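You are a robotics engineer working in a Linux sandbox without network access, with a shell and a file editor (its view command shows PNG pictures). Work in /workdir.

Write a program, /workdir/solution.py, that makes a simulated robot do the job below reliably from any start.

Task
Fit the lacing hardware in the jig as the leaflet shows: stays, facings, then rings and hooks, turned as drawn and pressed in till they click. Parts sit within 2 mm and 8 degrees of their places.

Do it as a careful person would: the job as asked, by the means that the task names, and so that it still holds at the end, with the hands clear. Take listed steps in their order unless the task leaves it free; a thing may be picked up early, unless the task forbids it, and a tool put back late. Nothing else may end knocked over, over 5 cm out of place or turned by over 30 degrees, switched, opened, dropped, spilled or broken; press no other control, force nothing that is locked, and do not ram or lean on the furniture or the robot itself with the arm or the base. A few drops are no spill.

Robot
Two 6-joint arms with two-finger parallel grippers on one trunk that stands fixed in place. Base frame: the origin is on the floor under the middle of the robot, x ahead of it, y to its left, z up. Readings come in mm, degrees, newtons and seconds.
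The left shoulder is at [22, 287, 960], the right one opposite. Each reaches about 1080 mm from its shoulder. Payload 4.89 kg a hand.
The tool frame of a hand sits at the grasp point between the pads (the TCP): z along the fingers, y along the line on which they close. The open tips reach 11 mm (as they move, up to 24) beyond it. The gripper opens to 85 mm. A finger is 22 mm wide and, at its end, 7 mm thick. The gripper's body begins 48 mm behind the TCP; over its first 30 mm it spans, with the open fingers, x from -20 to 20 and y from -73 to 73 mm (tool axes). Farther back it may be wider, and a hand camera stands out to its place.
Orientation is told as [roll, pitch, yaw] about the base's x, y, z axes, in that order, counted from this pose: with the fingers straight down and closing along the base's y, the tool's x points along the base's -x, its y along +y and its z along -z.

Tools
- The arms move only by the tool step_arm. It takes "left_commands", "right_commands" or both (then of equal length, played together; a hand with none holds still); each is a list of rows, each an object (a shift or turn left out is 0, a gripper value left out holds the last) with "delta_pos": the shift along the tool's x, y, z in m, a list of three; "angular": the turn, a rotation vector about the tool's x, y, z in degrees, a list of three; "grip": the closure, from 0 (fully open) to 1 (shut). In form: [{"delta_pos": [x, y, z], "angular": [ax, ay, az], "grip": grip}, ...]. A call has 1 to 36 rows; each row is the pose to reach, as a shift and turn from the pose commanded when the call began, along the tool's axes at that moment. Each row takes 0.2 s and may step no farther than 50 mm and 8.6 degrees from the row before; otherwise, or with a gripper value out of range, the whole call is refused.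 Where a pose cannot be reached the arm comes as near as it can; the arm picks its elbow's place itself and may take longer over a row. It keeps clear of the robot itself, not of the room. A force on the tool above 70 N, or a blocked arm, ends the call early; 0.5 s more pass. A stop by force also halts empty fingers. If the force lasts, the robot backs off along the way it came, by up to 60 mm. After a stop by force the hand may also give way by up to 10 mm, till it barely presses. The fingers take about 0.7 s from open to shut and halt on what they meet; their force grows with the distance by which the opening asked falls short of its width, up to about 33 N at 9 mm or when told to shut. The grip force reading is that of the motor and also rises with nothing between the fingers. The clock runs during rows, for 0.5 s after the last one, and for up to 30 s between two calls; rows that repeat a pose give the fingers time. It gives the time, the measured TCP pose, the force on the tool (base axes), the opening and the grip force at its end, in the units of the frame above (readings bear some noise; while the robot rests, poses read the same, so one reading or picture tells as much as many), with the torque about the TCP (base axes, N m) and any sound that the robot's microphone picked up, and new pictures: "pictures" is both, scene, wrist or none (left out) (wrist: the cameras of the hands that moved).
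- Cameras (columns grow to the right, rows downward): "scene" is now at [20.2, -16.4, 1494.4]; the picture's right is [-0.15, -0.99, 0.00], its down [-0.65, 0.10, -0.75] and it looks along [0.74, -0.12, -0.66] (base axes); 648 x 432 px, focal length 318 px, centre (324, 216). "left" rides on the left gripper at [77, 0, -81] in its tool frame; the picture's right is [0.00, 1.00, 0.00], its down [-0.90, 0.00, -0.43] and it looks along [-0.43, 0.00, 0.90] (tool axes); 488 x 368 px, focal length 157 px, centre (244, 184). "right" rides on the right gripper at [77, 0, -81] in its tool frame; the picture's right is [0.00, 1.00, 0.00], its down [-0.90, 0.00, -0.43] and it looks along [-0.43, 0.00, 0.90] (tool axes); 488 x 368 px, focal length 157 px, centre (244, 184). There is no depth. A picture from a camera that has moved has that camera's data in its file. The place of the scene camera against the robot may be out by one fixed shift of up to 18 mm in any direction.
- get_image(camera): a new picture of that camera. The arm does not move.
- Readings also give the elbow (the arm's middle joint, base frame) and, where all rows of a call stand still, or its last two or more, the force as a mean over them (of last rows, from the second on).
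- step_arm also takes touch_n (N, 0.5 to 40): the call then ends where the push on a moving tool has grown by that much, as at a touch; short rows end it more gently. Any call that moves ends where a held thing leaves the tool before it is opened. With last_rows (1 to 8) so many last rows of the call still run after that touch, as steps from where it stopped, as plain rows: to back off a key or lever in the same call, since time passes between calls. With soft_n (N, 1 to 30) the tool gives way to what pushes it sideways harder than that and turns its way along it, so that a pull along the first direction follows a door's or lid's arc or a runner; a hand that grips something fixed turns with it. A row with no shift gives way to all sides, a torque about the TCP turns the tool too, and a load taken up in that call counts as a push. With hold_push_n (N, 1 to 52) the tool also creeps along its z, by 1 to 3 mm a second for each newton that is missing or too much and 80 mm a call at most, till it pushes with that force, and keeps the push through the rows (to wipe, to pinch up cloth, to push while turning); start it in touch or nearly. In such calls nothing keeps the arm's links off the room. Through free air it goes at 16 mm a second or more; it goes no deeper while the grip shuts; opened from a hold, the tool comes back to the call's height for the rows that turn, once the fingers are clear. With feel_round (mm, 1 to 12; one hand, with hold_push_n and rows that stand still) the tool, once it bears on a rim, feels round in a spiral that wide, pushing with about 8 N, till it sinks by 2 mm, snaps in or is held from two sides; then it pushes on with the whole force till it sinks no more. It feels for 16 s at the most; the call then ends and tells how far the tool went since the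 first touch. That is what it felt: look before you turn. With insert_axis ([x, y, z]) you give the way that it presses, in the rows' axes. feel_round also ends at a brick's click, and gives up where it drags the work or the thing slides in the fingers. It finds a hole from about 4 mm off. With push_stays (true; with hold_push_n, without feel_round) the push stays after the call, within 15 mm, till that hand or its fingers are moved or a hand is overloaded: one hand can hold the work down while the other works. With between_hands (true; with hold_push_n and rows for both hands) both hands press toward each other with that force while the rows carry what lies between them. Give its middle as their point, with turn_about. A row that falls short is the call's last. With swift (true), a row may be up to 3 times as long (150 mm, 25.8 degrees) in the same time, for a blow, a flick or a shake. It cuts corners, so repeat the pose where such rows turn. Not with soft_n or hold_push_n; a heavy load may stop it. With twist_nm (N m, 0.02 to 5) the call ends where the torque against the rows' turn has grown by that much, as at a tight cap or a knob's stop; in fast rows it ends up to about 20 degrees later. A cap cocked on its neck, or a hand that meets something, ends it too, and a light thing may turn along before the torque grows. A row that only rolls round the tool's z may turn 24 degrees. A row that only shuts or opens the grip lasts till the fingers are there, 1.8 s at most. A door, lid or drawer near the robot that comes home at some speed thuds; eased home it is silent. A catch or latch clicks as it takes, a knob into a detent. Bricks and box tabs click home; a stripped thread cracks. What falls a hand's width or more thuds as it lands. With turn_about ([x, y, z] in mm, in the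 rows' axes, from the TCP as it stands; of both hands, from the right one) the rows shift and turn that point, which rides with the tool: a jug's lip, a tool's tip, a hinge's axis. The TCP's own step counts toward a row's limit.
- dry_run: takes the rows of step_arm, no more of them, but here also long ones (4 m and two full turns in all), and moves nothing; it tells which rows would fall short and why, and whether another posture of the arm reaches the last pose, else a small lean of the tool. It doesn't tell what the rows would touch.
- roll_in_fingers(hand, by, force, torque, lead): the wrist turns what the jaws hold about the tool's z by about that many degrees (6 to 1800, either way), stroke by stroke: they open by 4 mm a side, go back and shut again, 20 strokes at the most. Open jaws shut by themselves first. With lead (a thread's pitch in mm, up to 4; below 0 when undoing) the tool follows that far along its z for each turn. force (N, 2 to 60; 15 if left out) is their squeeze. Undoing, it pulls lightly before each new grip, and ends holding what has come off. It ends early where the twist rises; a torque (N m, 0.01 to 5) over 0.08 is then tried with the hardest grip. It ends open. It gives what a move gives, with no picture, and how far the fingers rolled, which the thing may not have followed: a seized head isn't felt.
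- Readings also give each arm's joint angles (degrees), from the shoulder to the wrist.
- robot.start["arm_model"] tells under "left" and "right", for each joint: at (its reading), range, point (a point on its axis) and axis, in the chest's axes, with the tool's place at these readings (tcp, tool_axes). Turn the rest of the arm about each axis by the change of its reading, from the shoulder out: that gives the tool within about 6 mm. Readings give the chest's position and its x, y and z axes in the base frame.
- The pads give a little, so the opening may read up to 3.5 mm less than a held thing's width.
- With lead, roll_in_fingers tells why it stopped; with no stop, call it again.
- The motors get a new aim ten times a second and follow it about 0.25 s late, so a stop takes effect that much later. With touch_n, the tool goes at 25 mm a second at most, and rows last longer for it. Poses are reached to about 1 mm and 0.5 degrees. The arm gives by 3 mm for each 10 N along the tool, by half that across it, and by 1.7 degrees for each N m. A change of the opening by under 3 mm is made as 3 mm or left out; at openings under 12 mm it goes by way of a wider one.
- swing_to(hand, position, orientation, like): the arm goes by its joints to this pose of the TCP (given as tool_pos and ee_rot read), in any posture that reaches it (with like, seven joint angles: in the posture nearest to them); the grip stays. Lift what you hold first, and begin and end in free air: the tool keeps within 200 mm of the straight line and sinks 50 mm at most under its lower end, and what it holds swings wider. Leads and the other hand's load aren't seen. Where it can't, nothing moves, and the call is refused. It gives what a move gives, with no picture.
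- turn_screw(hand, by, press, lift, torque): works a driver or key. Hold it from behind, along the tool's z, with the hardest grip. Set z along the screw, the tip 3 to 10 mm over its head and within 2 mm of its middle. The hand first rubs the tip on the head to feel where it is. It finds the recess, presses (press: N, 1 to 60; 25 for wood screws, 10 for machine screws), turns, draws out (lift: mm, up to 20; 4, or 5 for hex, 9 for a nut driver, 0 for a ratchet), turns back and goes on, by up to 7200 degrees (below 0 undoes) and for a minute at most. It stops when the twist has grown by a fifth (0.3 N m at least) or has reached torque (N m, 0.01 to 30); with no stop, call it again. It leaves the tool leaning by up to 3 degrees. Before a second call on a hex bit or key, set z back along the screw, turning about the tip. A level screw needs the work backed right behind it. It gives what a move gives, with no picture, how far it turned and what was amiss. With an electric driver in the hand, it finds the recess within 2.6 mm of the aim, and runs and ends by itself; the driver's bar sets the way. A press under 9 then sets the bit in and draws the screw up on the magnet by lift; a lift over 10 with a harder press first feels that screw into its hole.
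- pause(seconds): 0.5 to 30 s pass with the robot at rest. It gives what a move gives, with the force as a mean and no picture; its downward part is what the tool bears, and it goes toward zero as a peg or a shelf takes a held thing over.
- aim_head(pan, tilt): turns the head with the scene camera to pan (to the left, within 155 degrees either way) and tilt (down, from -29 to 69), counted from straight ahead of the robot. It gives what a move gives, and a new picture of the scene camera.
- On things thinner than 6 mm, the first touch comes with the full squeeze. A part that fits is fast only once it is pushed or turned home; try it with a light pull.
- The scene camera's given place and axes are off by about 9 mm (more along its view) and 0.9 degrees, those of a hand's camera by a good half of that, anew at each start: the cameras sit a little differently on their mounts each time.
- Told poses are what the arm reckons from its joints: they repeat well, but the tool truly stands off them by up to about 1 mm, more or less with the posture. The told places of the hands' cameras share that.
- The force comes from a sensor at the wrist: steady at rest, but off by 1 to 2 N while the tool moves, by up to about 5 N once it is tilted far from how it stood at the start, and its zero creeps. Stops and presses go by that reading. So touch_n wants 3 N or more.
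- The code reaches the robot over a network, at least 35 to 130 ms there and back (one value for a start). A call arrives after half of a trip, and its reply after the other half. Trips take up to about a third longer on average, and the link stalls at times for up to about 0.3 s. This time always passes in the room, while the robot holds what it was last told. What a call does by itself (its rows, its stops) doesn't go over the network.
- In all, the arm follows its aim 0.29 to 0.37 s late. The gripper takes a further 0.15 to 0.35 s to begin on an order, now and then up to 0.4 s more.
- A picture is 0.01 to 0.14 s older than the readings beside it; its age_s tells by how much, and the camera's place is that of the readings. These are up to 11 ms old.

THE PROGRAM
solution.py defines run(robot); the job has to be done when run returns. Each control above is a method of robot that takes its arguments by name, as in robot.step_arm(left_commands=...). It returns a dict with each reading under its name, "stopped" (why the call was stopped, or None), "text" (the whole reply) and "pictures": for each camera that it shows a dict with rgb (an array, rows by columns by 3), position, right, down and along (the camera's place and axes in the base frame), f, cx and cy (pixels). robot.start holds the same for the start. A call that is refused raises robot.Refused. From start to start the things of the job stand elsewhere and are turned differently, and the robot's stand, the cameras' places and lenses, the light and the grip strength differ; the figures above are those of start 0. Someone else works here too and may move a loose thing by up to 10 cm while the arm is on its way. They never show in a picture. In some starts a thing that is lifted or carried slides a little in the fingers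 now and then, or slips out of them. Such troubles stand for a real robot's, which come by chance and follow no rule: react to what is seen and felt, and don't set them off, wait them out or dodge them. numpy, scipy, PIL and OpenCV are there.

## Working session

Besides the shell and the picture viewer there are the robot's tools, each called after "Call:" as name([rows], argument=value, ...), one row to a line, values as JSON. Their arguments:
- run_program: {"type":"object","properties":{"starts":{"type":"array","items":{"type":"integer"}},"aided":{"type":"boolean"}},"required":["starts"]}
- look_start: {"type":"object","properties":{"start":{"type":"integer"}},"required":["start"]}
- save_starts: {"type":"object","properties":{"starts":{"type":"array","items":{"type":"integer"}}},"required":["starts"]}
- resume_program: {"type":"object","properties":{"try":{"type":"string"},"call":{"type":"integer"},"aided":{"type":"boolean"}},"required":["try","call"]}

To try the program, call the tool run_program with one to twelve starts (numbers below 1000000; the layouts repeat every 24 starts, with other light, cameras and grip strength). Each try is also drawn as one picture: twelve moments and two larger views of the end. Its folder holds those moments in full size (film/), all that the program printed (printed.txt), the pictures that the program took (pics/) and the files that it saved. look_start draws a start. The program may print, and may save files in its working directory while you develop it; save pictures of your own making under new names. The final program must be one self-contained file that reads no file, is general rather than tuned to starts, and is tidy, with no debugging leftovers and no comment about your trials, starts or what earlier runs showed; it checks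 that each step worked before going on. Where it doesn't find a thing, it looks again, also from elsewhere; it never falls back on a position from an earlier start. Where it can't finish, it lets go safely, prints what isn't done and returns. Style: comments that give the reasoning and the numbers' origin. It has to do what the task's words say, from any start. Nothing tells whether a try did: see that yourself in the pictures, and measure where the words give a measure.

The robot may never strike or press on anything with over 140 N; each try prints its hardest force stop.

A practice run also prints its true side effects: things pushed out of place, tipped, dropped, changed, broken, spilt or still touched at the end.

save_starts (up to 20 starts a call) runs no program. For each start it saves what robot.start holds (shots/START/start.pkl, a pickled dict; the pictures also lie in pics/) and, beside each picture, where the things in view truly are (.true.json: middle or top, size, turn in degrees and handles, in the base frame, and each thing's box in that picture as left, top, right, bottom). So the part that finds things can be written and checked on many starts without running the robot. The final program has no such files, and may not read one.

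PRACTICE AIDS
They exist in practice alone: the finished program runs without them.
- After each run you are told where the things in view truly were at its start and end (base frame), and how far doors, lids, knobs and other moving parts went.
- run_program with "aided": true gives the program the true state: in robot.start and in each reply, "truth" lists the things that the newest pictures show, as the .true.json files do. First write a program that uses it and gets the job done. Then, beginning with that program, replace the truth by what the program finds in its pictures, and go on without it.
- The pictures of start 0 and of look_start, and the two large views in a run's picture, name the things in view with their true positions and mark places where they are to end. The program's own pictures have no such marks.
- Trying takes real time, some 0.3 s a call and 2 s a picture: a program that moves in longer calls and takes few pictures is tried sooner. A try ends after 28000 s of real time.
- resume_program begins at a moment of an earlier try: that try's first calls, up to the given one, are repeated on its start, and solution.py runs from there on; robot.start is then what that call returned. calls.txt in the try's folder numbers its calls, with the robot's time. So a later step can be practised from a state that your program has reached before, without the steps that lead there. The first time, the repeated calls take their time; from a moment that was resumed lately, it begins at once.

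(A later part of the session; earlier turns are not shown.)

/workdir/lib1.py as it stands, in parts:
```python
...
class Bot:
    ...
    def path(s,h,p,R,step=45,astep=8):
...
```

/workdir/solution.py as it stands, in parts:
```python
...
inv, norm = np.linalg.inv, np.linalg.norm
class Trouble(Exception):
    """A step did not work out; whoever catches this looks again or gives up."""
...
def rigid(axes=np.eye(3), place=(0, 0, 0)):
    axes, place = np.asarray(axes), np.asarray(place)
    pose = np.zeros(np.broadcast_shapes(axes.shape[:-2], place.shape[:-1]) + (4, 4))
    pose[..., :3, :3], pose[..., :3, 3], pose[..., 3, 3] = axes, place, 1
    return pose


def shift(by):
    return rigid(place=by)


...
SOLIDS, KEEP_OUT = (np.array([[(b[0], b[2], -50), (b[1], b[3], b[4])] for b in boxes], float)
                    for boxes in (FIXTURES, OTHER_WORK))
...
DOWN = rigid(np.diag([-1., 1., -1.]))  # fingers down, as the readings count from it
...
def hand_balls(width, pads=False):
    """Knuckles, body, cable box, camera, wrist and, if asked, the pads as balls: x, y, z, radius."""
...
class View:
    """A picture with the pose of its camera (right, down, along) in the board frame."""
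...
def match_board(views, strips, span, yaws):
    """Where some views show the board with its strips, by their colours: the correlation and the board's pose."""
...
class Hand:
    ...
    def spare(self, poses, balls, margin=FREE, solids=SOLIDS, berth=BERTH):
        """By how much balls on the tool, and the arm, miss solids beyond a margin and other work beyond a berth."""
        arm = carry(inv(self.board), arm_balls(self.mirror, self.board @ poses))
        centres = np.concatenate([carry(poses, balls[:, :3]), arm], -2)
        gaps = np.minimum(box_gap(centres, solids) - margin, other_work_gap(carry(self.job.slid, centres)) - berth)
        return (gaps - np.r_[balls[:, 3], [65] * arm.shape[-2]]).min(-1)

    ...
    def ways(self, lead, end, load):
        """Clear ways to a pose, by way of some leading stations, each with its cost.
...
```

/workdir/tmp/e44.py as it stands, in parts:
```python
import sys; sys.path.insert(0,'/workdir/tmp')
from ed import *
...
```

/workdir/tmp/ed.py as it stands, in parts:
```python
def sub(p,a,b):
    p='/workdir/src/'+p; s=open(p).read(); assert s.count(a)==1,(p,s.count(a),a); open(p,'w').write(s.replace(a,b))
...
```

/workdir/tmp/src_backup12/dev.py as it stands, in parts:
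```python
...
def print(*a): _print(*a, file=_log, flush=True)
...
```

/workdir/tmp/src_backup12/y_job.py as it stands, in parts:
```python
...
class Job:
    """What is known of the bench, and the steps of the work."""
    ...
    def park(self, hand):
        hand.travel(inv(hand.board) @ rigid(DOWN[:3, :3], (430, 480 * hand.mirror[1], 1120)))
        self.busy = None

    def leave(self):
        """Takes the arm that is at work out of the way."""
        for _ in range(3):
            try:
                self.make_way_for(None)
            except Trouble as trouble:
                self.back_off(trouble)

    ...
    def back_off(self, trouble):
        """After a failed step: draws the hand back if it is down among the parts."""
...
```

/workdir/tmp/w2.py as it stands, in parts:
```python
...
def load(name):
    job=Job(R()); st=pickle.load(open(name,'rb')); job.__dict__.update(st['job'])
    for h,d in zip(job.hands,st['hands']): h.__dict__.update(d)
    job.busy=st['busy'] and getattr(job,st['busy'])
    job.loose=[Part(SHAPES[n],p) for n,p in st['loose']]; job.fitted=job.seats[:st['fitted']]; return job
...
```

```bash
cd /workdir && sed -n 330,620p src/y_job.py; cat src/z_run.py
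```

```text
        guesses = (shift(np.array([-9, 0, 9])[:, None, None] * Z) @ level
                   @ turn(np.arange(-18, 19, 3)[:, None] * Z)).reshape(-1, 4, 4)
        pose = max((strip.search(view, guesses, 40, 1.5) for view in views), key=first)[1]
        for doubt in ((2, 2, 1, 2, 2, 4), (1, 1.5, .5, 1, 1, 1.5)):
            score, pose = strip.settle(views, pose, doubt)
        there = score > .75 and strip.has_colour(views[0], pose)
        if there:
            strip.rest(pose)
        return there

    def find_strip(self, strip):
        """Finds a strip where it was last, or else anywhere on the bench."""
        with contextlib.suppress(Trouble):
            if self.sight(strip):
                return
        guesses = (shift(np.array([6, 18, 30])[:, None, None] * Z)
                   @ turn(np.arange(0, 360, 3)[:, None] * Z)).reshape(-1, 4, 4)
        strip.pose = max((strip.search(view, shift(view.eye * (1, 1, 0)) @ guesses, 130, 2.5)
                          for view in self.sweep((-50, 90), (300, 150, 0, -150), 230)), key=first)[1]
        if not self.sight(strip):
            raise Trouble(f"the {strip.name} is not to be found")

    def held_pose(self, hand, strip, held, reach):
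        """How a strip lies in the hand, which it may have slid in."""
        view = hand.look()
        pose = strip.search(view, view.tool @ held @ turn(np.arange(-4, 5, 2)[:, None] * Z), reach, 1.25)[1]
        score, pose = strip.settle([view], pose, (.4, .1, 1, 1, 1, .5))
        if score < .75:
            raise Trouble(f"the {strip.name} does not lie in the fingers as it should")
        return inv(view.tool) @ pose

    def carry_strip(self, hand, way, strip, sway):
        """Takes a strip, sees how it lies in the fingers, and lowers it to its place with a sway (mm)."""
        # It travels 18 mm above the rims: should it sag by 6 degrees, its free end still won't shove the board.
        self.take(hand, way, strip, way.width - 3.5, max(JIG_RIM + 18 + strip.thick - strip.pose[2, 3], 13))
        held = self.held_pose(hand, strip, inv(way.tool) @ strip.pose, 20)
        over = JIG_RIM + strip.thick - strip.seat[2, 3] + .8  # from there it just clears the rims
        try:
            hand.travel(shift(Z * (over + 17)) @ way.pose @ inv(held), self.load)
            hand.move(shift(Z * (over + 3)) @ way.pose @ inv(held), stride=4, rest=1)
            held = self.held_pose(hand, strip, held, 12)
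            goal = way.pose @ inv(held)
            hand.creep(shift(Z * over) @ goal)
        except Trouble:
            if not hand.holds_something():
                strip.fall(hand.pose @ held)
            raise
        # The pocket leaves 0.5 mm of play, about the arm's own error. So the strip sways on its
        # way down, each end at its own beat, and falls in where it passes over the pocket.
        rows = np.arange(1, 31)
        toe, collar, along = (sway * np.sin(2 * np.pi * rows / beat) * np.clip((30 - rows) / 5, 0, 1)
                              for beat in (5, 6, 7))
        lowest = max(surface(goal[:3, 3]) + SKIM - lowest_finger(goal, way.width), 0)
        steps = np.stack([0 * rows, 0 * rows, np.degrees((1.3 * collar - toe) / 180), (toe + 1.3 * collar) / 2, along,
                          np.interp(rows, (0, 15), (over, lowest))], 1)
        strip.pose = way.pose
        hand.play(list(way.pose @ twist(steps) @ inv(held)), touch_n=8)
        self.let_go(hand, 9)

    def clear_jig(self):
        """Takes stray parts off the jig, where they would get under a strip."""
        for self.steps in range(12):
            stray = next(filter(on_jig, self.loose), None)
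            if stray and (stray := self.revisit(stray)) and on_jig(stray):
                self.improve(stray, np.zeros((len(TRAY_HOLES), len(YAWS))))

    def lay(self, strip):
        """Moves a strip till it is seen to lie flat in its pocket."""
        for attempt in range(12):
            try:
                self.clear_jig()
                self.find_strip(strip)
                if attempt:  # the pocket is only where we think if the board has not slid
                    strip.pose = self.look_round() @ strip.pose
                if strip.seated():
                    strip.pose = strip.seat
                    self.laid.append(strip)
                    return
                _, hand, way = self.choose(plan_strip, strip)
                if way is None:
                    raise Trouble(f"no hand can take the {strip.name}")
                self.attempt(hand, way, self.carry_strip, strip, min(.9 + .2 * attempt, 1.6))
            except Trouble as trouble:
                self.back_off(trouble)
        raise Trouble(f"the {strip.name} does not go into its pocket")

    # ---- rings and hooks

    def carry_part(self, hand, way, part, least, over):
        """Takes a part and brings it to a height over its goal. Meanwhile it is off the record."""
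        self.take(hand, way, part, least)
        self.forget(part)
        hand.travel(shift(Z * over) @ way.goal, self.load, rest=2)
        if not hand.holds_something() or hand.read("width") < least:
            raise Trouble(f"the {part.shape.name} has moved in the fingers")

    def shift_part(self, hand, way, part):
        """Takes a part to the tray, and sets its pin in a hole or lays it down. Any hold is good enough for that."""
        self.carry_part(hand, way, part, 3, max(way.sink, 0) + 9)
        hand.creep(way.goal, touch=3)
        self.add(Part(part.shape, way.pose))
        self.let_go(hand)

    def fit_part(self, hand, way, part, seat):
        self.carry_part(hand, way, part, way.width - 1.5, PIN + 7)
        self.drive(hand, way, seat)

    def square(self, hand, way, part, seat):
        """Turns a part true in its hole, and presses it in. Lifted, it might stick there and take the strips along."""
        self.failures.append(shift(seat.middle - 23 * Z))
        self.reach_for(hand, way)
        hand.grip(0)
        hand.move(shift(Z * (part.pose - seat.pose)[2, 3]) @ way.goal, stride=2)
        self.drive(hand, way, seat)

    def drive(self, hand, way, seat):
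        """Lowers the held part into its seat and presses: the click takes about 15 N."""
        hand.creep(shift(Z) @ way.goal)
        short, wider = hand.measured[2, 3] - way.goal[2, 3], hand.grip(0) - way.width
        if short > PIN + 2 or wider < -2:
            raise Trouble(f"the {seat.shape.name} does not stand in the fingers as it should")
        if short > 3:  # the pin bears on the leather or on the jig
            hand.press(26, feel_round=4)
        elif wider < .7:  # the reading is good to 0.5 mm; beyond that the part is askew, and needs a look first
            hand.press(22, rows=4)
        if not self.clicked and hand.measured[2, 3] > way.goal[2, 3] + 4:
            raise Trouble("the pin did not find its hole")
        self.add(Part(seat.shape, seat.pose))
        self.let_go(hand, 5)

    def press(self, part, force):
        """Presses a part that stands in a hole with the shut fingertips: a ring on its dome, a hook on its tongue."""
        top = (0, -5.2, 4.7) if part.shape is RING else (0, 0, part.shape.high[2])
        spin, pitch = grid((0, 180), (0, -10, 10, -20, 20)).T
        tools = part.pose @ shift(top) @ turn(spin[:, None] * Z) @ turn(pitch[:, None] * Y) @ DOWN
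        tools = tools @ shift(-Z * tip_reach(0) + 8 * np.sign(pitch)[:, None] * X)  # on the lower corner
        _, hand, tool = min(((abs(lean) + 99 * ~hand.reaches(tool) + hand.effort(tool) / 9, hand, tool)
                             for hand in self.hands for lean, tool in zip(pitch, tools)), key=first)
        self.failures.append(shift(part.middle - 23 * Z))
        hand.travel(shift(Z * 20) @ tool)
        hand.grip(0)
        hand.creep(shift(-Z * 2) @ tool)
        hand.press(force, rows=8)
        hand.move(shift(Z * 25) @ tool, stride=5)
        hand.opening = WIDE

    def push(self, hand, way):
        """Shoves a part aside with the shut fingers."""
        hand.travel(shift(Z * 25) @ way.tool)
        hand.grip(0)
        hand.creep(way.tool, touch=3)
        hand.creep(shift(way.goal[:3, 3] - way.tool[:3, 3]) @ hand.pose, touch=8)
        hand.move(shift(Z * 25) @ hand.pose, stride=5)
        hand.opening = WIDE

    def troubles(self, part):
        """How many grasps have failed about where a part lies."""
        return sum(norm(carry(tool, 23 * Z) - part.middle) < 16 for tool in self.failures)

    def best_move(self, part, costs):
        room = box_gap(TRAY_HOLES, [other.box for other in self.others(part)])
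        costs = costs + np.where(room > 10, 150 / np.maximum(room, 1), np.inf)[:, None]
        best = self.choose(plan_move, part, range(LOOSE_GRIP), costs)
        return best if best[0] < 65 else min(best, self.choose(plan_move, part, [LOOSE_GRIP], costs), key=first)

    def improve(self, part, costs):
        """One step to get a part standing in the tray."""
        if part.askew() and self.troubles(part) % 2 == 0:
            return self.press(part.askew(), 5)
        cost, hand, way = self.best_move(part, costs)
        if cost > 150:  # it is hemmed in: a neighbour may be easier to take away
            for other in [other for other in self.loose if 0 < norm(other.middle - part.middle) < 38]:
                other = self.revisit(other)
                offer = self.best_move(other, costs) if other else [np.inf]
                if offer[0] < cost:
                    (cost, hand, way), part = offer, other
                    break
        if way is not None and self.troubles(part) % 4 < 3:
            return self.attempt(hand, way, self.shift_part, part)
        _, hand, way = self.choose(plan_push, part)
        self.failures.append(shift(part.middle - 23 * Z))
        if way is not None:
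            self.attempt(hand, way, self.push)
            self.failures.append(way.tool)

    def advance(self, part, seat, costs):
        """One step with a part toward a seat for its kind."""
        if part.stands_in(seat):
            yaw, high = part.miss(seat)
            if abs(yaw) < 4 + self.troubles(seat) and high < 3.5 + self.troubles(seat):
                self.press(seat, 30)
                self.clicked |= self.troubles(seat) > 2  # pressed thrice with twice the click's force, it is home
                return
            part.pose = seat.pose @ shift(Z * max(high - .6, PROUD)) @ turn(Z * yaw)
            _, hand, way = self.choose(plan_fitting, part, seat.pose)
            if way is not None:
                return self.attempt(hand, way, self.square, part, seat)
        elif part.hole() is not None:
            cost, hand, way = self.choose(plan_fitting, part, seat.pose)
            if cost < self.choose(plan_fitting, seat, seat.pose)[0] + 25 + self.whim():  # else it should stand better
                return self.attempt(hand, way, self.fit_part, part, seat)
        self.improve(part, costs)

    def next_part(self, seat):
        """What lies in the jig must go first. What is on the tray is next, which keeps the tray free."""
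        parts = [part for part in self.loose if part.shape is seat.shape or on_jig(part)]
        return min(parts, default=None, key=lambda part: (
            2 * self.troubles(part) - 20 * on_jig(part) - 3 * (part.middle[2] > TRAY_TOP - 3)
            + angle(part.pose[:3, 2], Z) / 180))

    def fill(self, seat):
        """Looks, plans and makes one step at a time, till a part has clicked into the seat or it is no use."""
        costs, surveys, self.clicked = stand_costs(self.hands, seat, self.fitted), self.surveys, False
        for self.steps in range(60):
            try:
                if self.unsure or self.steps % 6 == 5:  # slow progress may mean that the board has slid
                    self.look_round()
                part = self.next_part(seat)
                if part is None and self.surveys > surveys + 3:
                    break
                if part is None:
                    self.survey()
                elif (part := self.revisit(part)) and part.shape is seat.shape:
                    self.advance(part, seat, costs)
                elif part and on_jig(part):
                    self.improve(part, costs)
            except Trouble as trouble:
                self.back_off(trouble)
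            if self.clicked:
                self.forget(seat)
                self.fitted.append(seat)
                return
        print(f"No {seat.shape.name} could be found and fitted at {seat.pose[:2, 3].round()}.")

    def faults(self):
        """The filled seats whose parts are not seen within the task's 2 mm and 8 degrees, less 2 for our own error."""
        views, seen = self.sweep((-25, 25), (70, 0, -70), 110), []
        for seat in self.fitted:
            patches = [close_up(view, seat.middle, self.others(seat)) for view in best_views(views, seat.middle, 3)]
            doubt = 0, 0, 4, .7, .7, 0
            score, pose = seat.shape.settle(patches, seat.pose, [1, .5], doubt) if patches else (0, seat.pose)
            seen.append([score / seat.shape.sure, angle(pose[:3, 0], seat.pose[:3, 0]), *(pose - seat.pose)[:2, 3]])
        seen = np.reshape(seen, (-1, 4))
        off = norm(seen[:, 2:] - np.median(seen[:, 2:], 0), axis=1)  # what all have in common is the board's shift
        return list(itertools.compress(self.fitted, (seen[:, 0] < 1) | (seen[:, 1] > 6) | (off > 2)))

    def mend(self, seat):
        """Turns a part true if a close look shows that it has latched askew."""
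        self.fitted.remove(seat)
        try:
            for _ in range(3):
                part = self.revisit(seat)
                if part is None or not part.stands_in(seat) or abs(part.miss(seat)[0]) < 5:
                    break
                part.pose = seat.pose @ turn(Z * part.miss(seat)[0])
                _, hand, way = self.choose(plan_fitting, part, seat.pose)
                if way is not None:
                    self.attempt(hand, way, self.square, part, seat)
        except Trouble as trouble:
            self.back_off(trouble)
        self.forget(seat)
        self.fitted.append(seat)

    def check(self):
        """Looks the work over. A pop may have been any part's, so they are gone over till it is made good."""
        faults = self.faults()
        if faults or self.latched < len(self.fitted):
            for seat in faults:
                self.mend(seat)
            for seat in sorted(self.fitted, key=lambda seat: seat not in faults):
                if self.latched < len(self.fitted):
                    self.fitted.remove(seat)
                    self.add(Part(seat.shape, seat.pose))
                    self.fill(seat)
            faults = self.faults()
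        for seat in faults:
            print(f"In doubt: the {seat.shape.name} at {seat.pose[:2, 3].round()} clicked, but does not look right.")

    def work(self):
        self.prepare()
        self.survey()
        for strip in self.strips:
            self.lay(strip)
        self.solids = np.concatenate([self.solids, [(strip.points.min(0) - 5 * Z, strip.points.max(0))
                                                    for strip in self.laid]])
        for seat in 2 * self.seats:  # a part that is not to be had at first may be, once the others are out of its way
            if seat not in self.fitted:
                self.fill(seat)
        self.check()


def run(robot):
    job = Job(robot)
    try:
        job.work()
    except Trouble as trouble:
        print(f"Cannot go on: {trouble}.")
    job.leave()
    missing = [strip.name for strip in job.strips if strip not in job.laid]
    missing += [seat.shape.name for seat in job.seats if seat not in job.fitted]
    if missing:
        print(f"Not fitted: {', '.join(missing)}.")
    elif job.latched < len(job.seats):
        print("All parts are in their places, but not all were heard to click and stay.")
    else:
        print("The strips are in, and all rings and hooks have clicked.")
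```

```bash
cd /workdir && cp solution.py tmp/final_v3.py && python3 - <<'E'
import sys; sys.path.insert(0,'/workdir/tmp')
from ed import sub
sub('y_job.py',
"""                self.back_off(trouble)
                self.leave()
        raise Trouble("the work board is not to be found")
""",
"""                self.back_off(trouble)
                self.leave()
                for hand in self.hands:  # either arm may be what hides the board from the head
                    with contextlib.suppress(Trouble):
                        self.park(hand)
        raise Trouble("the work board is not to be found")
""")
E
cat src/[a-y]_*.py src/z_run.py > solution.py && awk 'length>120' solution.py | wc -l && diff solution.py tmp/final_v3.py
cat > tmp/u9.py <<'E'
import sys,glob,pickle,types
sys.path.insert(0,'/workdir')
from solution import *
worst=[]
for f in sorted(glob.glob('shots/*/start.pkl')):
    st=pickle.load(open(f,'rb')); job=Job(types.SimpleNamespace(start=st))
    pic=st['pictures']['scene']; cam=rigid(np.stack([pic[k] for k in ("right","down","along")],1),pic['position']); g=shift((750,0,760))
    B=g@match_board([View(pic,inv(g)@cam)],job.strips,400,[0])[1]
    for h in job.hands:
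        end=rigid(DOWN[:3,:3],(430,480*h.mirror[1],1120)); h.board=rigid()
        w=h.ways([],end,None); assert w,(f,h.name)
        poses=min(w,key=first)[1]; h.board=B
        s=h.spare(inv(B)@poses,hand_balls(85,True),0,SOLIDS,0)
        worst.append((round(float(s.min())),round(float(s[0])),len(poses),f,h.name))
print(len(worst)); [print(w) for w in sorted(worst)[:6]]
print('largest loss of clearance on the way', max(w[1]-w[0] for w in worst), 'least clearance among those that lose any', min([w[0] for w in worst if w[1]>w[0]] or [999]))
E
python3 tmp/u9.py
```

```text
0
1490,1492d1489
<                 for hand in self.hands:  # either arm may be what hides the board from the head
<                     with contextlib.suppress(Trouble):
<                         self.park(hand)
112
(55, 55, 9, 'shots/218/start.pkl', 'left')
(72, 76, 13, 'shots/219/start.pkl', 'left')
(87, 87, 10, 'shots/203/start.pkl', 'left')
(118, 118, 10, 'shots/227/start.pkl', 'left')
(132, 132, 8, 'shots/226/start.pkl', 'right')
(153, 160, 13, 'shots/228/start.pkl', 'left')
largest loss of clearance on the way 56 least clearance among those that lose any 72
```

Call:
run_program(starts=[116,127,128,129,130,131,132,134,138,141,143])

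```text
start 116: the program ran to its end; ended at 2423 s after 796 calls; force stops 0; side effects: none; picture: runs/045_start116/film.png
truly, at the start (base frame, mm): white backing stay middle [798.0, 221.0, 777.0], turned -90.0 degrees; leather facing middle [749.0, 221.0, 777.0], turned -90.0 degrees; white backing stay middle [866.0, 221.0, 777.0], turned 90.0 degrees; leather facing middle [915.0, 221.0, 777.0], turned 90.0 degrees; brass lace ring middle [767.0, -185.0, 778.0], turned -90.0 degrees; brass lace ring middle [726.0, -119.0, 767.0], turned -72.0 degrees; brass lace ring middle [767.0, -257.0, 778.0], turned -90.0 degrees; brass lace ring middle [767.0, -293.0, 778.0], turned -90.0 degrees; brass lace ring middle [808.0, -324.0, 768.0], turned -165.0 degrees; brass lace ring middle [884.0, -342.0, 768.0], turned 63.0 degrees; brass lace ring middle [812.0, -257.0, 778.0], turned -90.0 degrees; silver speed hook middle [850.0, -221.0, 779.0], turned -90.0 degrees; silver speed hook middle [895.0, -221.0, 779.0], turned -84.0 degrees; silver speed hook middle [849.0, -152.0, 774.0], turned -41.0 degrees; silver speed hook middle [957.0, 30.0, 766.0], turned -67.0 degrees; black locking hook middle [793.0, -355.0, 767.0], turned -52.0 degrees
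truly, at the end (base frame, mm): leather facing middle [790.0, -21.0, 788.0], turned -90.0 degrees; white backing stay middle [876.0, -21.0, 785.0], turned 90.0 degrees; leather facing middle [876.0, -21.0, 788.0], turned 90.0 degrees; silver speed hook middle [868.0, -80.0, 790.0], turned 90.0 degrees; silver speed hook middle [865.0, -56.0, 790.0], turned 90.0 degrees; silver speed hook middle [872.0, -104.0, 790.0], turned 90.0 degrees
truly, parts that move: count key slides from 0 (shut) to 6 (open) mm: -0 at the start, -0 to -0 on the way, -0 at the end; boot tongue turns from 0 (shut) to 75 (open) degrees: -0 at the start, -0 to -0 on the way, -0 at the end; detector switch slides from 0 (shut) to 16 (open) mm: 0 at the start, 0 to 0 on the way, 0 at the end; zero key slides from 0 (shut) to 6 (open) mm: -0 at the start, -0 to -0 on the way, -0 at the end; boot tongue turns from 0 (shut) to 75 (open) degrees: -0 at the start, -0 to -0 on the way, -0 at the end; boot tongue turns from 0 (shut) to 75 (open) degrees: -0 at the start, -0 to -0 on the way, -0 at the end; boot tongue turns from 0 (shut) to 73 (open) degrees: -0 at the start, -0 to -0 on the way, -0 at the end
trying again: the work board is not in sight
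trying again: something slipped out of the left hand
trying again: the silver hook has moved in the fingers
trying again: something slipped out of the right hand
trying again: the fingers shut on 14.3 mm, not 16.8
The strips are in, and all rings and hooks have clicked.

start 127: the program ran to its end; ended at 2295 s after 725 calls; force stops 0; side effects: none; picture: runs/045_start127/film.png
truly, at the start (base frame, mm): white backing stay middle [698.0, 221.0, 777.0], turned -90.0 degrees; leather facing middle [649.0, 221.0, 777.0], turned -90.0 degrees; white backing stay middle [766.0, 221.0, 777.0], turned 90.0 degrees; leather facing middle [815.0, 221.0, 777.0], turned 90.0 degrees; brass lace ring middle [612.0, -242.0, 768.0], turned 7.0 degrees; brass lace ring middle [624.0, -86.0, 765.0], turned -128.0 degrees; brass lace ring middle [667.0, -257.0, 778.0], turned -90.0 degrees; brass lace ring middle [667.0, -293.0, 778.0], turned -90.0 degrees; brass lace ring middle [712.0, -185.0, 778.0], turned -90.0 degrees; brass lace ring middle [850.0, -25.0, 765.0], turned 30.0 degrees; brass lace ring middle [712.0, -257.0, 778.0], turned -90.0 degrees; brass lace ring middle [712.0, -293.0, 778.0], turned -90.0 degrees; silver speed hook middle [622.0, -315.0, 769.0], turned 156.0 degrees; silver speed hook middle [783.0, -331.0, 767.0], turned -65.0 degrees; silver speed hook middle [846.0, 31.0, 766.0], turned -123.0 degrees; silver speed hook middle [640.0, 40.0, 774.0], turned 9.0 degrees
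truly, at the end (base frame, mm): leather facing middle [690.0, -21.0, 788.0], turned -90.0 degrees; white backing stay middle [776.0, -20.0, 785.0], turned 90.0 degrees; leather facing middle [776.0, -20.0, 788.0], turned 90.0 degrees; brass lace ring middle [708.0, -8.0, 789.0], turned -90.0 degrees; brass lace ring middle [708.0, 16.0, 789.0], turned -90.0 degrees; brass lace ring middle [708.0, 40.0, 789.0], turned -90.0 degrees; brass lace ring middle [758.0, -7.0, 789.0], turned 90.0 degrees; brass lace ring middle [708.0, 64.0, 789.0], turned -92.0 degrees; silver speed hook middle [768.0, -79.0, 790.0], turned 89.0 degrees; silver speed hook middle [766.0, -55.0, 790.0], turned 90.0 degrees; black locking hook middle [764.0, -31.0, 791.0], turned 90.0 degrees; black locking hook middle [702.0, -32.0, 791.0], turned -91.0 degrees; leaflet middle [729.0, 567.0, 893.0], turned -89.0 degrees
truly, parts that move: zero key slides from 0 (shut) to 6 (open) mm: -0 at the start, -0 to -0 on the way, -0 at the end; boot tongue turns from 0 (shut) to 75 (open) degrees: -0 at the start, -0 to -0 on the way, -0 at the end; count key slides from 0 (shut) to 6 (open) mm: -0 at the start, -0 to -0 on the way, -0 at the end; boot tongue turns from 0 (shut) to 75 (open) degrees: -0 at the start, -0 to -0 on the way, -0 at the end; boot tongue turns from 0 (shut) to 75 (open) degrees: -0 at the start, -0 to -0 on the way, -0 at the end; boot tongue turns from 0 (shut) to 73 (open) degrees: -0 at the start, -0 to -0 on the way, -0 at the end
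The strips are in, and all rings and hooks have clicked.

start 128: the program ran to its end; ended at 3269 s after 1004 calls; force stops 0; side effects: none; picture: runs/045_start128/film.png
truly, at the start (base frame, mm): white backing stay middle [798.0, 321.0, 777.0], turned -90.0 degrees; leather facing middle [749.0, 321.0, 777.0], turned -90.0 degrees; white backing stay middle [866.0, 321.0, 777.0], turned 90.0 degrees; leather facing middle [915.0, 321.0, 777.0], turned 90.0 degrees; brass lace ring middle [771.0, -59.0, 773.0], turned -114.0 degrees; brass lace ring middle [767.0, -121.0, 778.0], turned -90.0 degrees; brass lace ring middle [719.0, -181.0, 765.0], turned -22.0 degrees; brass lace ring middle [759.0, -229.0, 768.0], turned 10.0 degrees; brass lace ring middle [717.0, -67.0, 765.0], turned 82.0 degrees; brass lace ring middle [863.0, -227.0, 768.0], turned 0.0 degrees; brass lace ring middle [812.0, -157.0, 778.0], turned -90.0 degrees; silver speed hook middle [727.0, -138.0, 767.0], turned 167.0 degrees; silver speed hook middle [818.0, -283.0, 766.0], turned -84.0 degrees; silver speed hook middle [850.0, -157.0, 779.0], turned -90.0 degrees; black locking hook middle [947.0, -57.0, 768.0], turned 8.0 degrees; setting jig middle [832.0, 80.0, 778.0], turned -90.0 degrees
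truly, at the end (base frame, mm): leather facing middle [790.0, 79.0, 788.0], turned -90.0 degrees; leather facing middle [875.0, 79.0, 788.0], turned 90.0 degrees; silver speed hook middle [872.0, -4.0, 790.0], turned 89.0 degrees; silver speed hook middle [793.0, -4.0, 790.0], turned -89.0 degrees
truly, parts that move: boot tongue turns from 0 (shut) to 75 (open) degrees: -0 at the start, -0 to -0 on the way, -0 at the end; boot tongue turns from 0 (shut) to 75 (open) degrees: -0 at the start, -0 to -0 on the way, -0 at the end; boot tongue turns from 0 (shut) to 75 (open) degrees: -0 at the start, -0 to -0 on the way, -0 at the end; count key slides from 0 (shut) to 6 (open) mm: -0 at the start, -0 to -0 on the way, -0 at the end; zero key slides from 0 (shut) to 6 (open) mm: -0 at the start, -0 to -0 on the way, -0 at the end; boot tongue turns from 0 (shut) to 73 (open) degrees: -0 at the start, -0 to -0 on the way, -0 at the end
trying again: the left arm fell short of a pose
trying again: the left arm fell short of a pose
no picture at 50, 40: the left arm fell short of a pose
trying again: the silver hook has moved in the fingers
trying again: the fingers shut on 14.4 mm, not 16.8
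trying again: the fingers shut on 14.4 mm, not 16.8
trying again: the fingers shut on 14.0 mm, not 16.8
trying again: something slipped out of the left hand
trying again: something slipped out of the left hand
trying again: the silver hook has moved in the fingers
trying again: something slipped out of the right hand
The strips are in, and all rings and hooks have clicked.

start 129: the program ran to its end; ended at 2892 s after 900 calls; force stops 0; side effects: none; picture: runs/045_start129/film.png
truly, at the start (base frame, mm): white backing stay middle [798.0, 121.0, 777.0], turned -90.0 degrees; leather facing middle [749.0, 121.0, 777.0], turned -90.0 degrees; white backing stay middle [866.0, 121.0, 777.0], turned 90.0 degrees; leather facing middle [915.0, 121.0, 777.0], turned 90.0 degrees; brass lace ring middle [741.0, -434.0, 764.0], turned 83.0 degrees; brass lace ring middle [951.0, -42.0, 765.0], turned 24.0 degrees; brass lace ring middle [767.0, -393.0, 778.0], turned -90.0 degrees; brass lace ring middle [713.0, -205.0, 769.0], turned 142.0 degrees; brass lace ring middle [812.0, -357.0, 778.0], turned -90.0 degrees; brass lace ring middle [877.0, -443.0, 768.0], turned -130.0 degrees; silver speed hook middle [719.0, -184.0, 768.0], turned -89.0 degrees; silver speed hook middle [717.0, -362.0, 767.0], turned -92.0 degrees; black locking hook middle [710.0, -298.0, 767.0], turned 13.0 degrees; black locking hook middle [957.0, -340.0, 767.0], turned 50.0 degrees; boot tongue middle [973.0, -705.0, 869.0], turned to -0.0 degrees (shut 0.0, open 75.0); boot upper middle [970.0, -704.0, 827.0], turned -2.0 degrees
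truly, at the end (base frame, mm): white backing stay middle [790.0, -121.0, 785.0], turned -90.0 degrees; leather facing middle [790.0, -121.0, 788.0], turned -90.0 degrees; white backing stay middle [875.0, -121.0, 785.0], turned 90.0 degrees; leather facing middle [875.0, -121.0, 788.0], turned 90.0 degrees; brass lace ring middle [808.0, -84.0, 789.0], turned -90.0 degrees; brass lace ring middle [808.0, -108.0, 789.0], turned -90.0 degrees; silver speed hook middle [798.0, -180.0, 790.0], turned -90.0 degrees; silver speed hook middle [800.0, -156.0, 790.0], turned -90.0 degrees; silver speed hook middle [867.0, -180.0, 790.0], turned 90.0 degrees; silver speed hook middle [865.0, -156.0, 790.0], turned 89.0 degrees; black locking hook middle [802.0, -132.0, 791.0], turned -89.0 degrees
truly, parts that move: boot tongue turns from 0 (shut) to 75 (open) degrees: -0 at the start, -0 to -0 on the way, -0 at the end; count key slides from 0 (shut) to 6 (open) mm: -0 at the start, -0 to -0 on the way, -0 at the end; zero key slides from 0 (shut) to 6 (open) mm: -0 at the start, -0 to -0 on the way, -0 at the end; detector switch slides from 0 (shut) to 16 (open) mm: 0 at the start, 0 to 0 on the way, 0 at the end; boot tongue turns from 0 (shut) to 75 (open) degrees: -0 at the start, -0 to -0 on the way, -0 at the end; boot tongue turns from 0 (shut) to 75 (open) degrees: -0 at the start, -0 to -0 on the way, -0 at the end; boot tongue turns from 0 (shut) to 73 (open) degrees: -0 at the start, -0 to -0 on the way, -0 at the end; boot tongue turns from 0 (shut) to 73 (open) degrees: -0 at the start, -0 to -0 on the way, -0 at the end
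trying again: something slipped out of the right hand
trying again: the fingers shut on 0.0 mm, not 26.7
trying again: something slipped out of the right hand
trying again: something slipped out of the right hand
trying again: the ring does not stand in the fingers as it should
The strips are in, and all rings and hooks have clicked.

start 130: the program ran to its end; ended at 3087 s after 921 calls; force stops 0; side effects: none; picture: runs/045_start130/film.png
truly, at the start (base frame, mm): white backing stay middle [648.0, 171.0, 777.0], turned -90.0 degrees; leather facing middle [599.0, 171.0, 777.0], turned -90.0 degrees; white backing stay middle [716.0, 171.0, 777.0], turned 90.0 degrees; leather facing middle [765.0, 171.0, 777.0], turned 90.0 degrees; brass lace ring middle [582.0, -34.0, 768.0], turned -64.0 degrees; brass lace ring middle [562.0, -282.0, 765.0], turned 98.0 degrees; brass lace ring middle [579.0, -396.0, 765.0], turned -170.0 degrees; brass lace ring middle [615.0, -347.0, 778.0], turned -122.0 degrees; brass lace ring middle [662.0, -307.0, 778.0], turned -90.0 degrees; silver speed hook middle [571.0, -318.0, 769.0], turned 63.0 degrees; silver speed hook middle [636.0, -388.0, 766.0], turned 110.0 degrees; silver speed hook middle [582.0, -133.0, 774.0], turned 104.0 degrees; silver speed hook middle [738.0, -393.0, 766.0], turned -175.0 degrees; silver speed hook middle [573.0, -223.0, 770.0], turned 137.0 degrees; black locking hook middle [700.0, -270.0, 780.0], turned -27.0 degrees; setting jig middle [682.0, -70.0, 778.0], turned -90.0 degrees
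truly, at the end (base frame, mm): white backing stay middle [640.0, -71.0, 785.0], turned -90.0 degrees; leather facing middle [640.0, -71.0, 788.0], turned -90.0 degrees; white backing stay middle [725.0, -71.0, 785.0], turned 90.0 degrees; leather facing middle [725.0, -71.0, 788.0], turned 90.0 degrees; brass lace ring middle [707.0, -58.0, 789.0], turned 90.0 degrees; brass lace ring middle [658.0, -34.0, 789.0], turned -89.0 degrees; brass lace ring middle [658.0, 14.0, 789.0], turned -90.0 degrees; brass lace ring middle [658.0, -58.0, 789.0], turned -90.0 degrees; brass lace ring middle [658.0, -10.0, 789.0], turned -91.0 degrees; silver speed hook middle [648.0, -130.0, 790.0], turned -90.0 degrees; silver speed hook middle [714.0, -106.0, 790.0], turned 89.0 degrees; silver speed hook middle [721.0, -154.0, 790.0], turned 91.0 degrees; silver speed hook middle [650.0, -106.0, 790.0], turned -90.0 degrees; silver speed hook middle [717.0, -130.0, 790.0], turned 89.0 degrees; black locking hook middle [713.0, -82.0, 791.0], turned 89.0 degrees; black locking hook middle [652.0, -82.0, 791.0], turned -89.0 degrees
truly, parts that move: count key slides from 0 (shut) to 6 (open) mm: -0 at the start, -0 to -0 on the way, -0 at the end; zero key slides from 0 (shut) to 6 (open) mm: -0 at the start, -0 to -0 on the way, -0 at the end; boot tongue turns from 0 (shut) to 75 (open) degrees: -0 at the start, -0 to -0 on the way, -0 at the end; boot tongue turns from 0 (shut) to 73 (open) degrees: -0 at the start, -0 to -0 on the way, -0 at the end; boot tongue turns from 0 (shut) to 75 (open) degrees: -0 at the start, -0 to -0 on the way, -0 at the end; boot tongue turns from 0 (shut) to 75 (open) degrees: -0 at the start, -0 to -0 on the way, -0 at the end; detector switch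 slides from 0 (shut) to 16 (open) mm: 0 at the start, 0 to 0 on the way, 0 at the end
trying again: something slipped out of the right hand
trying again: something slipped out of the right hand
The strips are in, and all rings and hooks have clicked.

start 131: the program ran to its end; ended at 2374 s after 775 calls; force stops 0; side effects: none; picture: runs/045_start131/film.png
truly, at the start (base frame, mm): white backing stay middle [698.0, 271.0, 777.0], turned -90.0 degrees; leather facing middle [649.0, 271.0, 777.0], turned -90.0 degrees; white backing stay middle [766.0, 271.0, 777.0], turned 90.0 degrees; leather facing middle [815.0, 271.0, 777.0], turned 90.0 degrees; brass lace ring middle [609.0, 41.0, 768.0], turned -159.0 degrees; brass lace ring middle [656.0, -297.0, 768.0], turned 171.0 degrees; brass lace ring middle [633.0, -19.0, 768.0], turned -47.0 degrees; brass lace ring middle [617.0, -98.0, 765.0], turned -127.0 degrees; brass lace ring middle [624.0, -171.0, 767.0], turned -74.0 degrees; silver speed hook middle [659.0, -103.0, 775.0], turned -71.0 degrees; black locking hook middle [761.0, -304.0, 767.0], turned -157.0 degrees; hardware kit board middle [732.0, 55.0, 769.0], turned -90.0 degrees; setting jig middle [732.0, 30.0, 778.0], turned -90.0 degrees
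truly, at the end (base frame, mm): white backing stay middle [691.0, 30.0, 785.0], turned -90.0 degrees; leather facing middle [691.0, 30.0, 788.0], turned -90.0 degrees; white backing stay middle [776.0, 29.0, 785.0], turned 90.0 degrees; leather facing middle [776.0, 29.0, 788.0], turned 90.0 degrees; brass lace ring middle [709.0, 43.0, 789.0], turned -90.0 degrees; brass lace ring middle [758.0, 42.0, 789.0], turned 90.0 degrees; brass lace ring middle [709.0, 67.0, 789.0], turned -90.0 degrees; brass lace ring middle [758.0, 114.0, 789.0], turned 90.0 degrees; brass lace ring middle [709.0, 115.0, 789.0], turned -89.0 degrees; brass lace ring middle [709.0, 91.0, 789.0], turned -90.0 degrees; brass lace ring middle [758.0, 66.0, 789.0], turned 90.0 degrees; brass lace ring middle [758.0, 90.0, 789.0], turned 90.0 degrees; silver speed hook middle [768.0, -30.0, 790.0], turned 89.0 degrees; silver speed hook middle [694.0, -53.0, 790.0], turned -91.0 degrees; silver speed hook middle [772.0, -54.0, 790.0], turned 89.0 degrees; silver speed hook middle [698.0, -29.0, 790.0], turned -90.0 degrees
truly, parts that move: zero key slides from 0 (shut) to 6 (open) mm: -0 at the start, -0 to -0 on the way, -0 at the end; boot tongue turns from 0 (shut) to 75 (open) degrees: -0 at the start, -0 to -0 on the way, -0 at the end; detector switch slides from 0 (shut) to 16 (open) mm: 0 at the start, 0 to 0 on the way, 0 at the end; count key slides from 0 (shut) to 6 (open) mm: -0 at the start, -0 to -0 on the way, -0 at the end; boot tongue turns from 0 (shut) to 75 (open) degrees: -0 at the start, -0 to -0 on the way, -0 at the end; boot tongue turns from 0 (shut) to 75 (open) degrees: -0 at the start, -0 to -0 on the way, -0 at the end; boot tongue turns from 0 (shut) to 73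 (open) degrees: -0 at the start, -0 to -0 on the way, -0 at the end
The strips are in, and all rings and hooks have clicked.

start 132: the program ran to its end; ended at 2353 s after 767 calls; force stops 0; side effects: none; picture: runs/045_start132/film.png
truly, at the start (base frame, mm): white backing stay middle [698.0, 271.0, 777.0], turned -90.0 degrees; leather facing middle [649.0, 271.0, 777.0], turned -90.0 degrees; white backing stay middle [766.0, 271.0, 777.0], turned 90.0 degrees; leather facing middle [815.0, 271.0, 777.0], turned 90.0 degrees; brass lace ring middle [667.0, -171.0, 778.0], turned -90.0 degrees; brass lace ring middle [618.0, 27.0, 765.0], turned -38.0 degrees; brass lace ring middle [795.0, -178.0, 778.0], turned 180.0 degrees; brass lace ring middle [681.0, -294.0, 765.0], turned -132.0 degrees; brass lace ring middle [712.0, -207.0, 778.0], turned -90.0 degrees; brass lace ring middle [642.0, -209.0, 778.0], turned -78.0 degrees; silver speed hook middle [609.0, -97.0, 766.0], turned -135.0 degrees; black locking hook middle [622.0, -175.0, 769.0], turned 180.0 degrees; black locking hook middle [628.0, -260.0, 768.0], turned -178.0 degrees; setting jig middle [732.0, 30.0, 778.0], turned -90.0 degrees; hardware kit board middle [732.0, 55.0, 769.0], turned -90.0 degrees; boot tongue middle [873.0, -555.0, 869.0], turned to -0.0 degrees (shut 0.0, open 75.0)
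truly, at the end (base frame, mm): leather facing middle [690.0, 29.0, 788.0], turned -90.0 degrees; leather facing middle [776.0, 29.0, 788.0], turned 90.0 degrees; brass lace ring middle [708.0, 42.0, 789.0], turned -91.0 degrees; brass lace ring middle [709.0, 114.0, 789.0], turned -90.0 degrees; brass lace ring middle [708.0, 66.0, 789.0], turned -90.0 degrees; brass lace ring middle [757.0, 114.0, 789.0], turned 90.0 degrees; brass lace ring middle [708.0, 90.0, 789.0], turned -90.0 degrees; silver speed hook middle [701.0, -6.0, 790.0], turned -90.0 degrees; silver speed hook middle [694.0, -54.0, 790.0], turned -90.0 degrees; silver speed hook middle [768.0, -30.0, 790.0], turned 90.0 degrees; black locking hook middle [764.0, 18.0, 791.0], turned 90.0 degrees; black locking hook middle [702.0, 18.0, 791.0], turned -90.0 degrees; leaflet middle [723.0, 613.0, 893.0], turned -90.0 degrees
truly, parts that move: boot tongue turns from 0 (shut) to 75 (open) degrees: -0 at the start, -0 to -0 on the way, -0 at the end; zero key slides from 0 (shut) to 6 (open) mm: -0 at the start, -0 to -0 on the way, -0 at the end; count key slides from 0 (shut) to 6 (open) mm: -0 at the start, -0 to -0 on the way, -0 at the end; detector switch slides from 0 (shut) to 16 (open) mm: 0 at the start, 0 to 0 on the way, 0 at the end
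The strips are in, and all rings and hooks have clicked.

start 134: the program ran to its end; ended at 2075 s after 675 calls; force stops 0; side effects: none; picture: runs/045_start134/film.png
truly, at the start (base frame, mm): white backing stay middle [748.0, 271.0, 777.0], turned -90.0 degrees; leather facing middle [699.0, 271.0, 777.0], turned -90.0 degrees; white backing stay middle [816.0, 271.0, 777.0], turned 90.0 degrees; leather facing middle [865.0, 271.0, 777.0], turned 90.0 degrees; brass lace ring middle [717.0, -135.0, 778.0], turned -90.0 degrees; brass lace ring middle [683.0, -302.0, 768.0], turned -158.0 degrees; brass lace ring middle [750.0, -284.0, 764.0], turned 84.0 degrees; brass lace ring middle [670.0, -58.0, 765.0], turned -155.0 degrees; brass lace ring middle [762.0, -135.0, 778.0], turned -90.0 degrees; brass lace ring middle [762.0, -171.0, 778.0], turned -90.0 degrees; brass lace ring middle [668.0, -164.0, 768.0], turned 10.0 degrees; brass lace ring middle [762.0, -243.0, 778.0], turned -90.0 degrees; silver speed hook middle [801.0, -308.0, 766.0], turned -127.0 degrees; black locking hook middle [911.0, -198.0, 767.0], turned -73.0 degrees; black locking hook middle [845.0, -243.0, 780.0], turned -90.0 degrees; leaflet middle [782.0, 619.0, 893.0], turned -87.0 degrees
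truly, at the end (base frame, mm): leather facing middle [740.0, 29.0, 788.0], turned -90.0 degrees; leather facing middle [826.0, 29.0, 788.0], turned 90.0 degrees; brass lace ring middle [759.0, 42.0, 789.0], turned -91.0 degrees; brass lace ring middle [808.0, 66.0, 789.0], turned 90.0 degrees; brass lace ring middle [759.0, 114.0, 789.0], turned -90.0 degrees; brass lace ring middle [759.0, 90.0, 789.0], turned -89.0 degrees; brass lace ring middle [808.0, 90.0, 789.0], turned 91.0 degrees; silver speed hook middle [815.0, -6.0, 790.0], turned 90.0 degrees; silver speed hook middle [748.0, -30.0, 790.0], turned -90.0 degrees; black locking hook middle [752.0, 18.0, 791.0], turned -90.0 degrees; black locking hook middle [814.0, 18.0, 791.0], turned 90.0 degrees
truly, parts that move: boot tongue turns from 0 (shut) to 75 (open) degrees: -0 at the start, -0 to -0 on the way, -0 at the end; boot tongue turns from 0 (shut) to 75 (open) degrees: -0 at the start, -0 to -0 on the way, -0 at the end; boot tongue turns from 0 (shut) to 73 (open) degrees: -0 at the start, -0 to -0 on the way, -0 at the end; zero key slides from 0 (shut) to 6 (open) mm: -0 at the start, -0 to -0 on the way, -0 at the end; count key slides from 0 (shut) to 6 (open) mm: -0 at the start, -0 to -0 on the way, -0 at the end; detector switch slides from 0 (shut) to 16 (open) mm: 0 at the start, 0 to 0 on the way, 0 at the end
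trying again: something slipped out of the right hand
The strips are in, and all rings and hooks have clicked.

start 138: the program ran to its end; ended at 2875 s after 925 calls; force stops 0; side effects: none; picture: runs/045_start138/film.png
truly, at the start (base frame, mm): white backing stay middle [798.0, 121.0, 777.0], turned -90.0 degrees; leather facing middle [749.0, 121.0, 777.0], turned -90.0 degrees; white backing stay middle [866.0, 121.0, 777.0], turned 90.0 degrees; leather facing middle [915.0, 121.0, 777.0], turned 90.0 degrees; brass lace ring middle [845.0, -397.0, 778.0], turned 133.0 degrees; brass lace ring middle [724.0, -335.0, 769.0], turned 13.0 degrees; brass lace ring middle [731.0, -99.0, 768.0], turned -107.0 degrees; brass lace ring middle [726.0, -273.0, 767.0], turned -132.0 degrees; black locking hook middle [896.0, -357.0, 780.0], turned -90.0 degrees; black locking hook middle [896.0, -393.0, 780.0], turned -90.0 degrees
truly, at the end (base frame, mm): white backing stay middle [790.0, -121.0, 785.0], turned -90.0 degrees; leather facing middle [790.0, -121.0, 788.0], turned -90.0 degrees; white backing stay middle [875.0, -121.0, 785.0], turned 90.0 degrees; leather facing middle [875.0, -121.0, 788.0], turned 90.0 degrees; brass lace ring middle [808.0, -84.0, 789.0], turned -90.0 degrees; brass lace ring middle [808.0, -108.0, 789.0], turned -90.0 degrees; brass lace ring middle [857.0, -60.0, 789.0], turned 90.0 degrees; silver speed hook middle [800.0, -156.0, 790.0], turned -90.0 degrees; silver speed hook middle [868.0, -180.0, 790.0], turned 90.0 degrees
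truly, parts that move: count key slides from 0 (shut) to 6 (open) mm: -0 at the start, -0 to -0 on the way, -0 at the end; zero key slides from 0 (shut) to 6 (open) mm: -0 at the start, -0 to -0 on the way, -0 at the end; boot tongue turns from 0 (shut) to 75 (open) degrees: -0 at the start, -0 to -0 on the way, -0 at the end; detector switch slides from 0 (shut) to 16 (open) mm: 0 at the start, 0 to 0 on the way, 0 at the end; boot tongue turns from 0 (shut) to 75 (open) degrees: -0 at the start, -0 to -0 on the way, -0 at the end; boot tongue turns from 0 (shut) to 75 (open) degrees: -0 at the start, -0 to -0 on the way, -0 at the end; boot tongue turns from 0 (shut) to 73 (open) degrees: -0 at the start, -0 to -0 on the way, -0 at the end
trying again: something slipped out of the right hand
trying again: something slipped out of the left hand
trying again: something slipped out of the right hand
trying again: the black hook has moved in the fingers
trying again: something slipped out of the right hand
trying again: something slipped out of the right hand
trying again: something slipped out of the right hand
trying again: something slipped out of the right hand
The strips are in, and all rings and hooks have clicked.

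start 141: the program ran to its end; ended at 2157 s after 711 calls; force stops 0; side effects: none; picture: runs/045_start141/film.png
truly, at the start (base frame, mm): white backing stay middle [748.0, 121.0, 777.0], turned -90.0 degrees; leather facing middle [699.0, 121.0, 777.0], turned -90.0 degrees; white backing stay middle [816.0, 121.0, 777.0], turned 90.0 degrees; leather facing middle [865.0, 121.0, 777.0], turned 90.0 degrees; brass lace ring middle [653.0, -183.0, 769.0], turned 35.0 degrees; brass lace ring middle [717.0, -357.0, 778.0], turned -90.0 degrees; brass lace ring middle [658.0, -426.0, 768.0], turned -173.0 degrees; brass lace ring middle [665.0, -374.0, 765.0], turned 96.0 degrees; brass lace ring middle [810.0, -442.0, 768.0], turned 147.0 degrees; brass lace ring middle [762.0, -357.0, 778.0], turned -90.0 degrees; brass lace ring middle [742.0, -451.0, 768.0], turned 73.0 degrees; silver speed hook middle [671.0, -254.0, 765.0], turned 171.0 degrees; silver speed hook middle [800.0, -393.0, 779.0], turned -90.0 degrees; silver speed hook middle [684.0, -64.0, 774.0], turned -48.0 degrees; black locking hook middle [924.0, -387.0, 767.0], turned -34.0 degrees; setting jig middle [782.0, -120.0, 778.0], turned -90.0 degrees
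truly, at the end (base frame, mm): leather facing middle [740.0, -121.0, 788.0], turned -90.0 degrees; white backing stay middle [825.0, -121.0, 785.0], turned 90.0 degrees; leather facing middle [825.0, -121.0, 788.0], turned 90.0 degrees; brass lace ring middle [758.0, -36.0, 789.0], turned -90.0 degrees; brass lace ring middle [758.0, -108.0, 789.0], turned -90.0 degrees; brass lace ring middle [758.0, -60.0, 789.0], turned -90.0 degrees; brass lace ring middle [807.0, -36.0, 789.0], turned 90.0 degrees; brass lace ring middle [758.0, -84.0, 789.0], turned -90.0 degrees; silver speed hook middle [822.0, -204.0, 790.0], turned 90.0 degrees; black locking hook middle [752.0, -132.0, 791.0], turned -91.0 degrees; leaflet middle [780.0, 470.0, 893.0], turned -90.0 degrees
truly, parts that move: detector switch slides from 0 (shut) to 16 (open) mm: 0 at the start, 0 to 0 on the way, 0 at the end; boot tongue turns from 0 (shut) to 75 (open) degrees: -0 at the start, -0 to -0 on the way, -0 at the end; count key slides from 0 (shut) to 6 (open) mm: -0 at the start, -0 to -0 on the way, -0 at the end; zero key slides from 0 (shut) to 6 (open) mm: -0 at the start, -0 to -0 on the way, -0 at the end; boot tongue turns from 0 (shut) to 75 (open) degrees: -0 at the start, -0 to -0 on the way, -0 at the end; boot tongue turns from 0 (shut) to 75 (open) degrees: -0 at the start, -0 to -0 on the way, -0 at the end; boot tongue turns from 0 (shut) to 73 (open) degrees: -0 at the start, -0 to -0 on the way, -0 at the end
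The strips are in, and all rings and hooks have clicked.

start 143: the program ran to its end; ended at 2801 s after 883 calls; force stops 0; side effects: none; picture: runs/045_start143/film.png
truly, at the start (base frame, mm): white backing stay middle [748.0, 271.0, 777.0], turned -90.0 degrees; leather facing middle [699.0, 271.0, 777.0], turned -90.0 degrees; white backing stay middle [816.0, 271.0, 777.0], turned 90.0 degrees; leather facing middle [865.0, 271.0, 777.0], turned 90.0 degrees; brass lace ring middle [717.0, -171.0, 778.0], turned -90.0 degrees; brass lace ring middle [907.0, -257.0, 768.0], turned -31.0 degrees; brass lace ring middle [658.0, -140.0, 765.0], turned 101.0 degrees; brass lace ring middle [655.0, -207.0, 768.0], turned 143.0 degrees; brass lace ring middle [669.0, -16.0, 765.0], turned -168.0 degrees; brass lace ring middle [741.0, -109.0, 773.0], turned 96.0 degrees; silver speed hook middle [862.0, -296.0, 766.0], turned -81.0 degrees; silver speed hook middle [804.0, -285.0, 766.0], turned 90.0 degrees; silver speed hook middle [687.0, -284.0, 768.0], turned -117.0 degrees; black locking hook middle [836.0, -290.0, 768.0], turned -126.0 degrees; black locking hook middle [737.0, -307.0, 767.0], turned -155.0 degrees; setting jig middle [782.0, 30.0, 778.0], turned -90.0 degrees
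truly, at the end (base frame, mm): leather facing middle [740.0, 29.0, 788.0], turned -90.0 degrees; white backing stay middle [825.0, 29.0, 785.0], turned 90.0 degrees; leather facing middle [825.0, 29.0, 788.0], turned 90.0 degrees; silver speed hook middle [817.0, -30.0, 790.0], turned 91.0 degrees
truly, parts that move: zero key slides from 0 (shut) to 6 (open) mm: -0 at the start, -0 to -0 on the way, -0 at the end; count key slides from 0 (shut) to 6 (open) mm: -0 at the start, -0 to -0 on the way, -0 at the end; boot tongue turns from 0 (shut) to 75 (open) degrees: -0 at the start, -0 to -0 on the way, -0 at the end; boot tongue turns from 0 (shut) to 75 (open) degrees: -0 at the start, -0 to -0 on the way, -0 at the end; boot tongue turns from 0 (shut) to 75 (open) degrees: -0 at the start, -0 to -0 on the way, -0 at the end; boot tongue turns from 0 (shut) to 73 (open) degrees: -0 at the start, -0 to -0 on the way, -0 at the end; detector switch slides from 0 (shut) to 16 (open) mm: 0 at the start, 0 to 0 on the way, 0 at the end
trying again: something slipped out of the right hand
trying again: something slipped out of the right hand
The strips are in, and all rings and hooks have clicked.
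```

```bash
cd /workdir && cp solution.py tmp/final_v4.py && cmp solution.py runs/045_start143/solution.py && echo "solution.py is the file that was run" && PYTHONPATH=$PYTHONPATH:. timeout 560 python3 tmp/u1.py 045_start116:832:-20 045_start127:732:-20 045_start128:832:80 045_start129:832:-120 045_start130:682:-70 045_start131:732:30 045_start132:732:30 045_start134:782:30 045_start138:832:-120 045_start141:782:-120 045_start143:782:30
```

```text
solution.py is the file that was run
045_start116 max off 0.6 max yaw 1 min score 1.42
045_start127 max off 0.5 max yaw 2 min score 1.25
045_start128 max off 0.4 max yaw 1 min score 1.37
045_start129 max off 0.5 max yaw 2 min score 1.31
045_start130 max off 0.3 max yaw 2 min score 1.18
045_start131 max off 0.4 max yaw 2 min score 1.29
045_start132 max off 0.4 max yaw 1 min score 1.44
045_start134 max off 0.2 max yaw 1 min score 1.15
045_start138 max off 0.3 max yaw 1 min score 1.37
045_start141 max off 0.4 max yaw 1 min score 1.39
045_start143 max off 0.5 max yaw 3 min score 1.40
```

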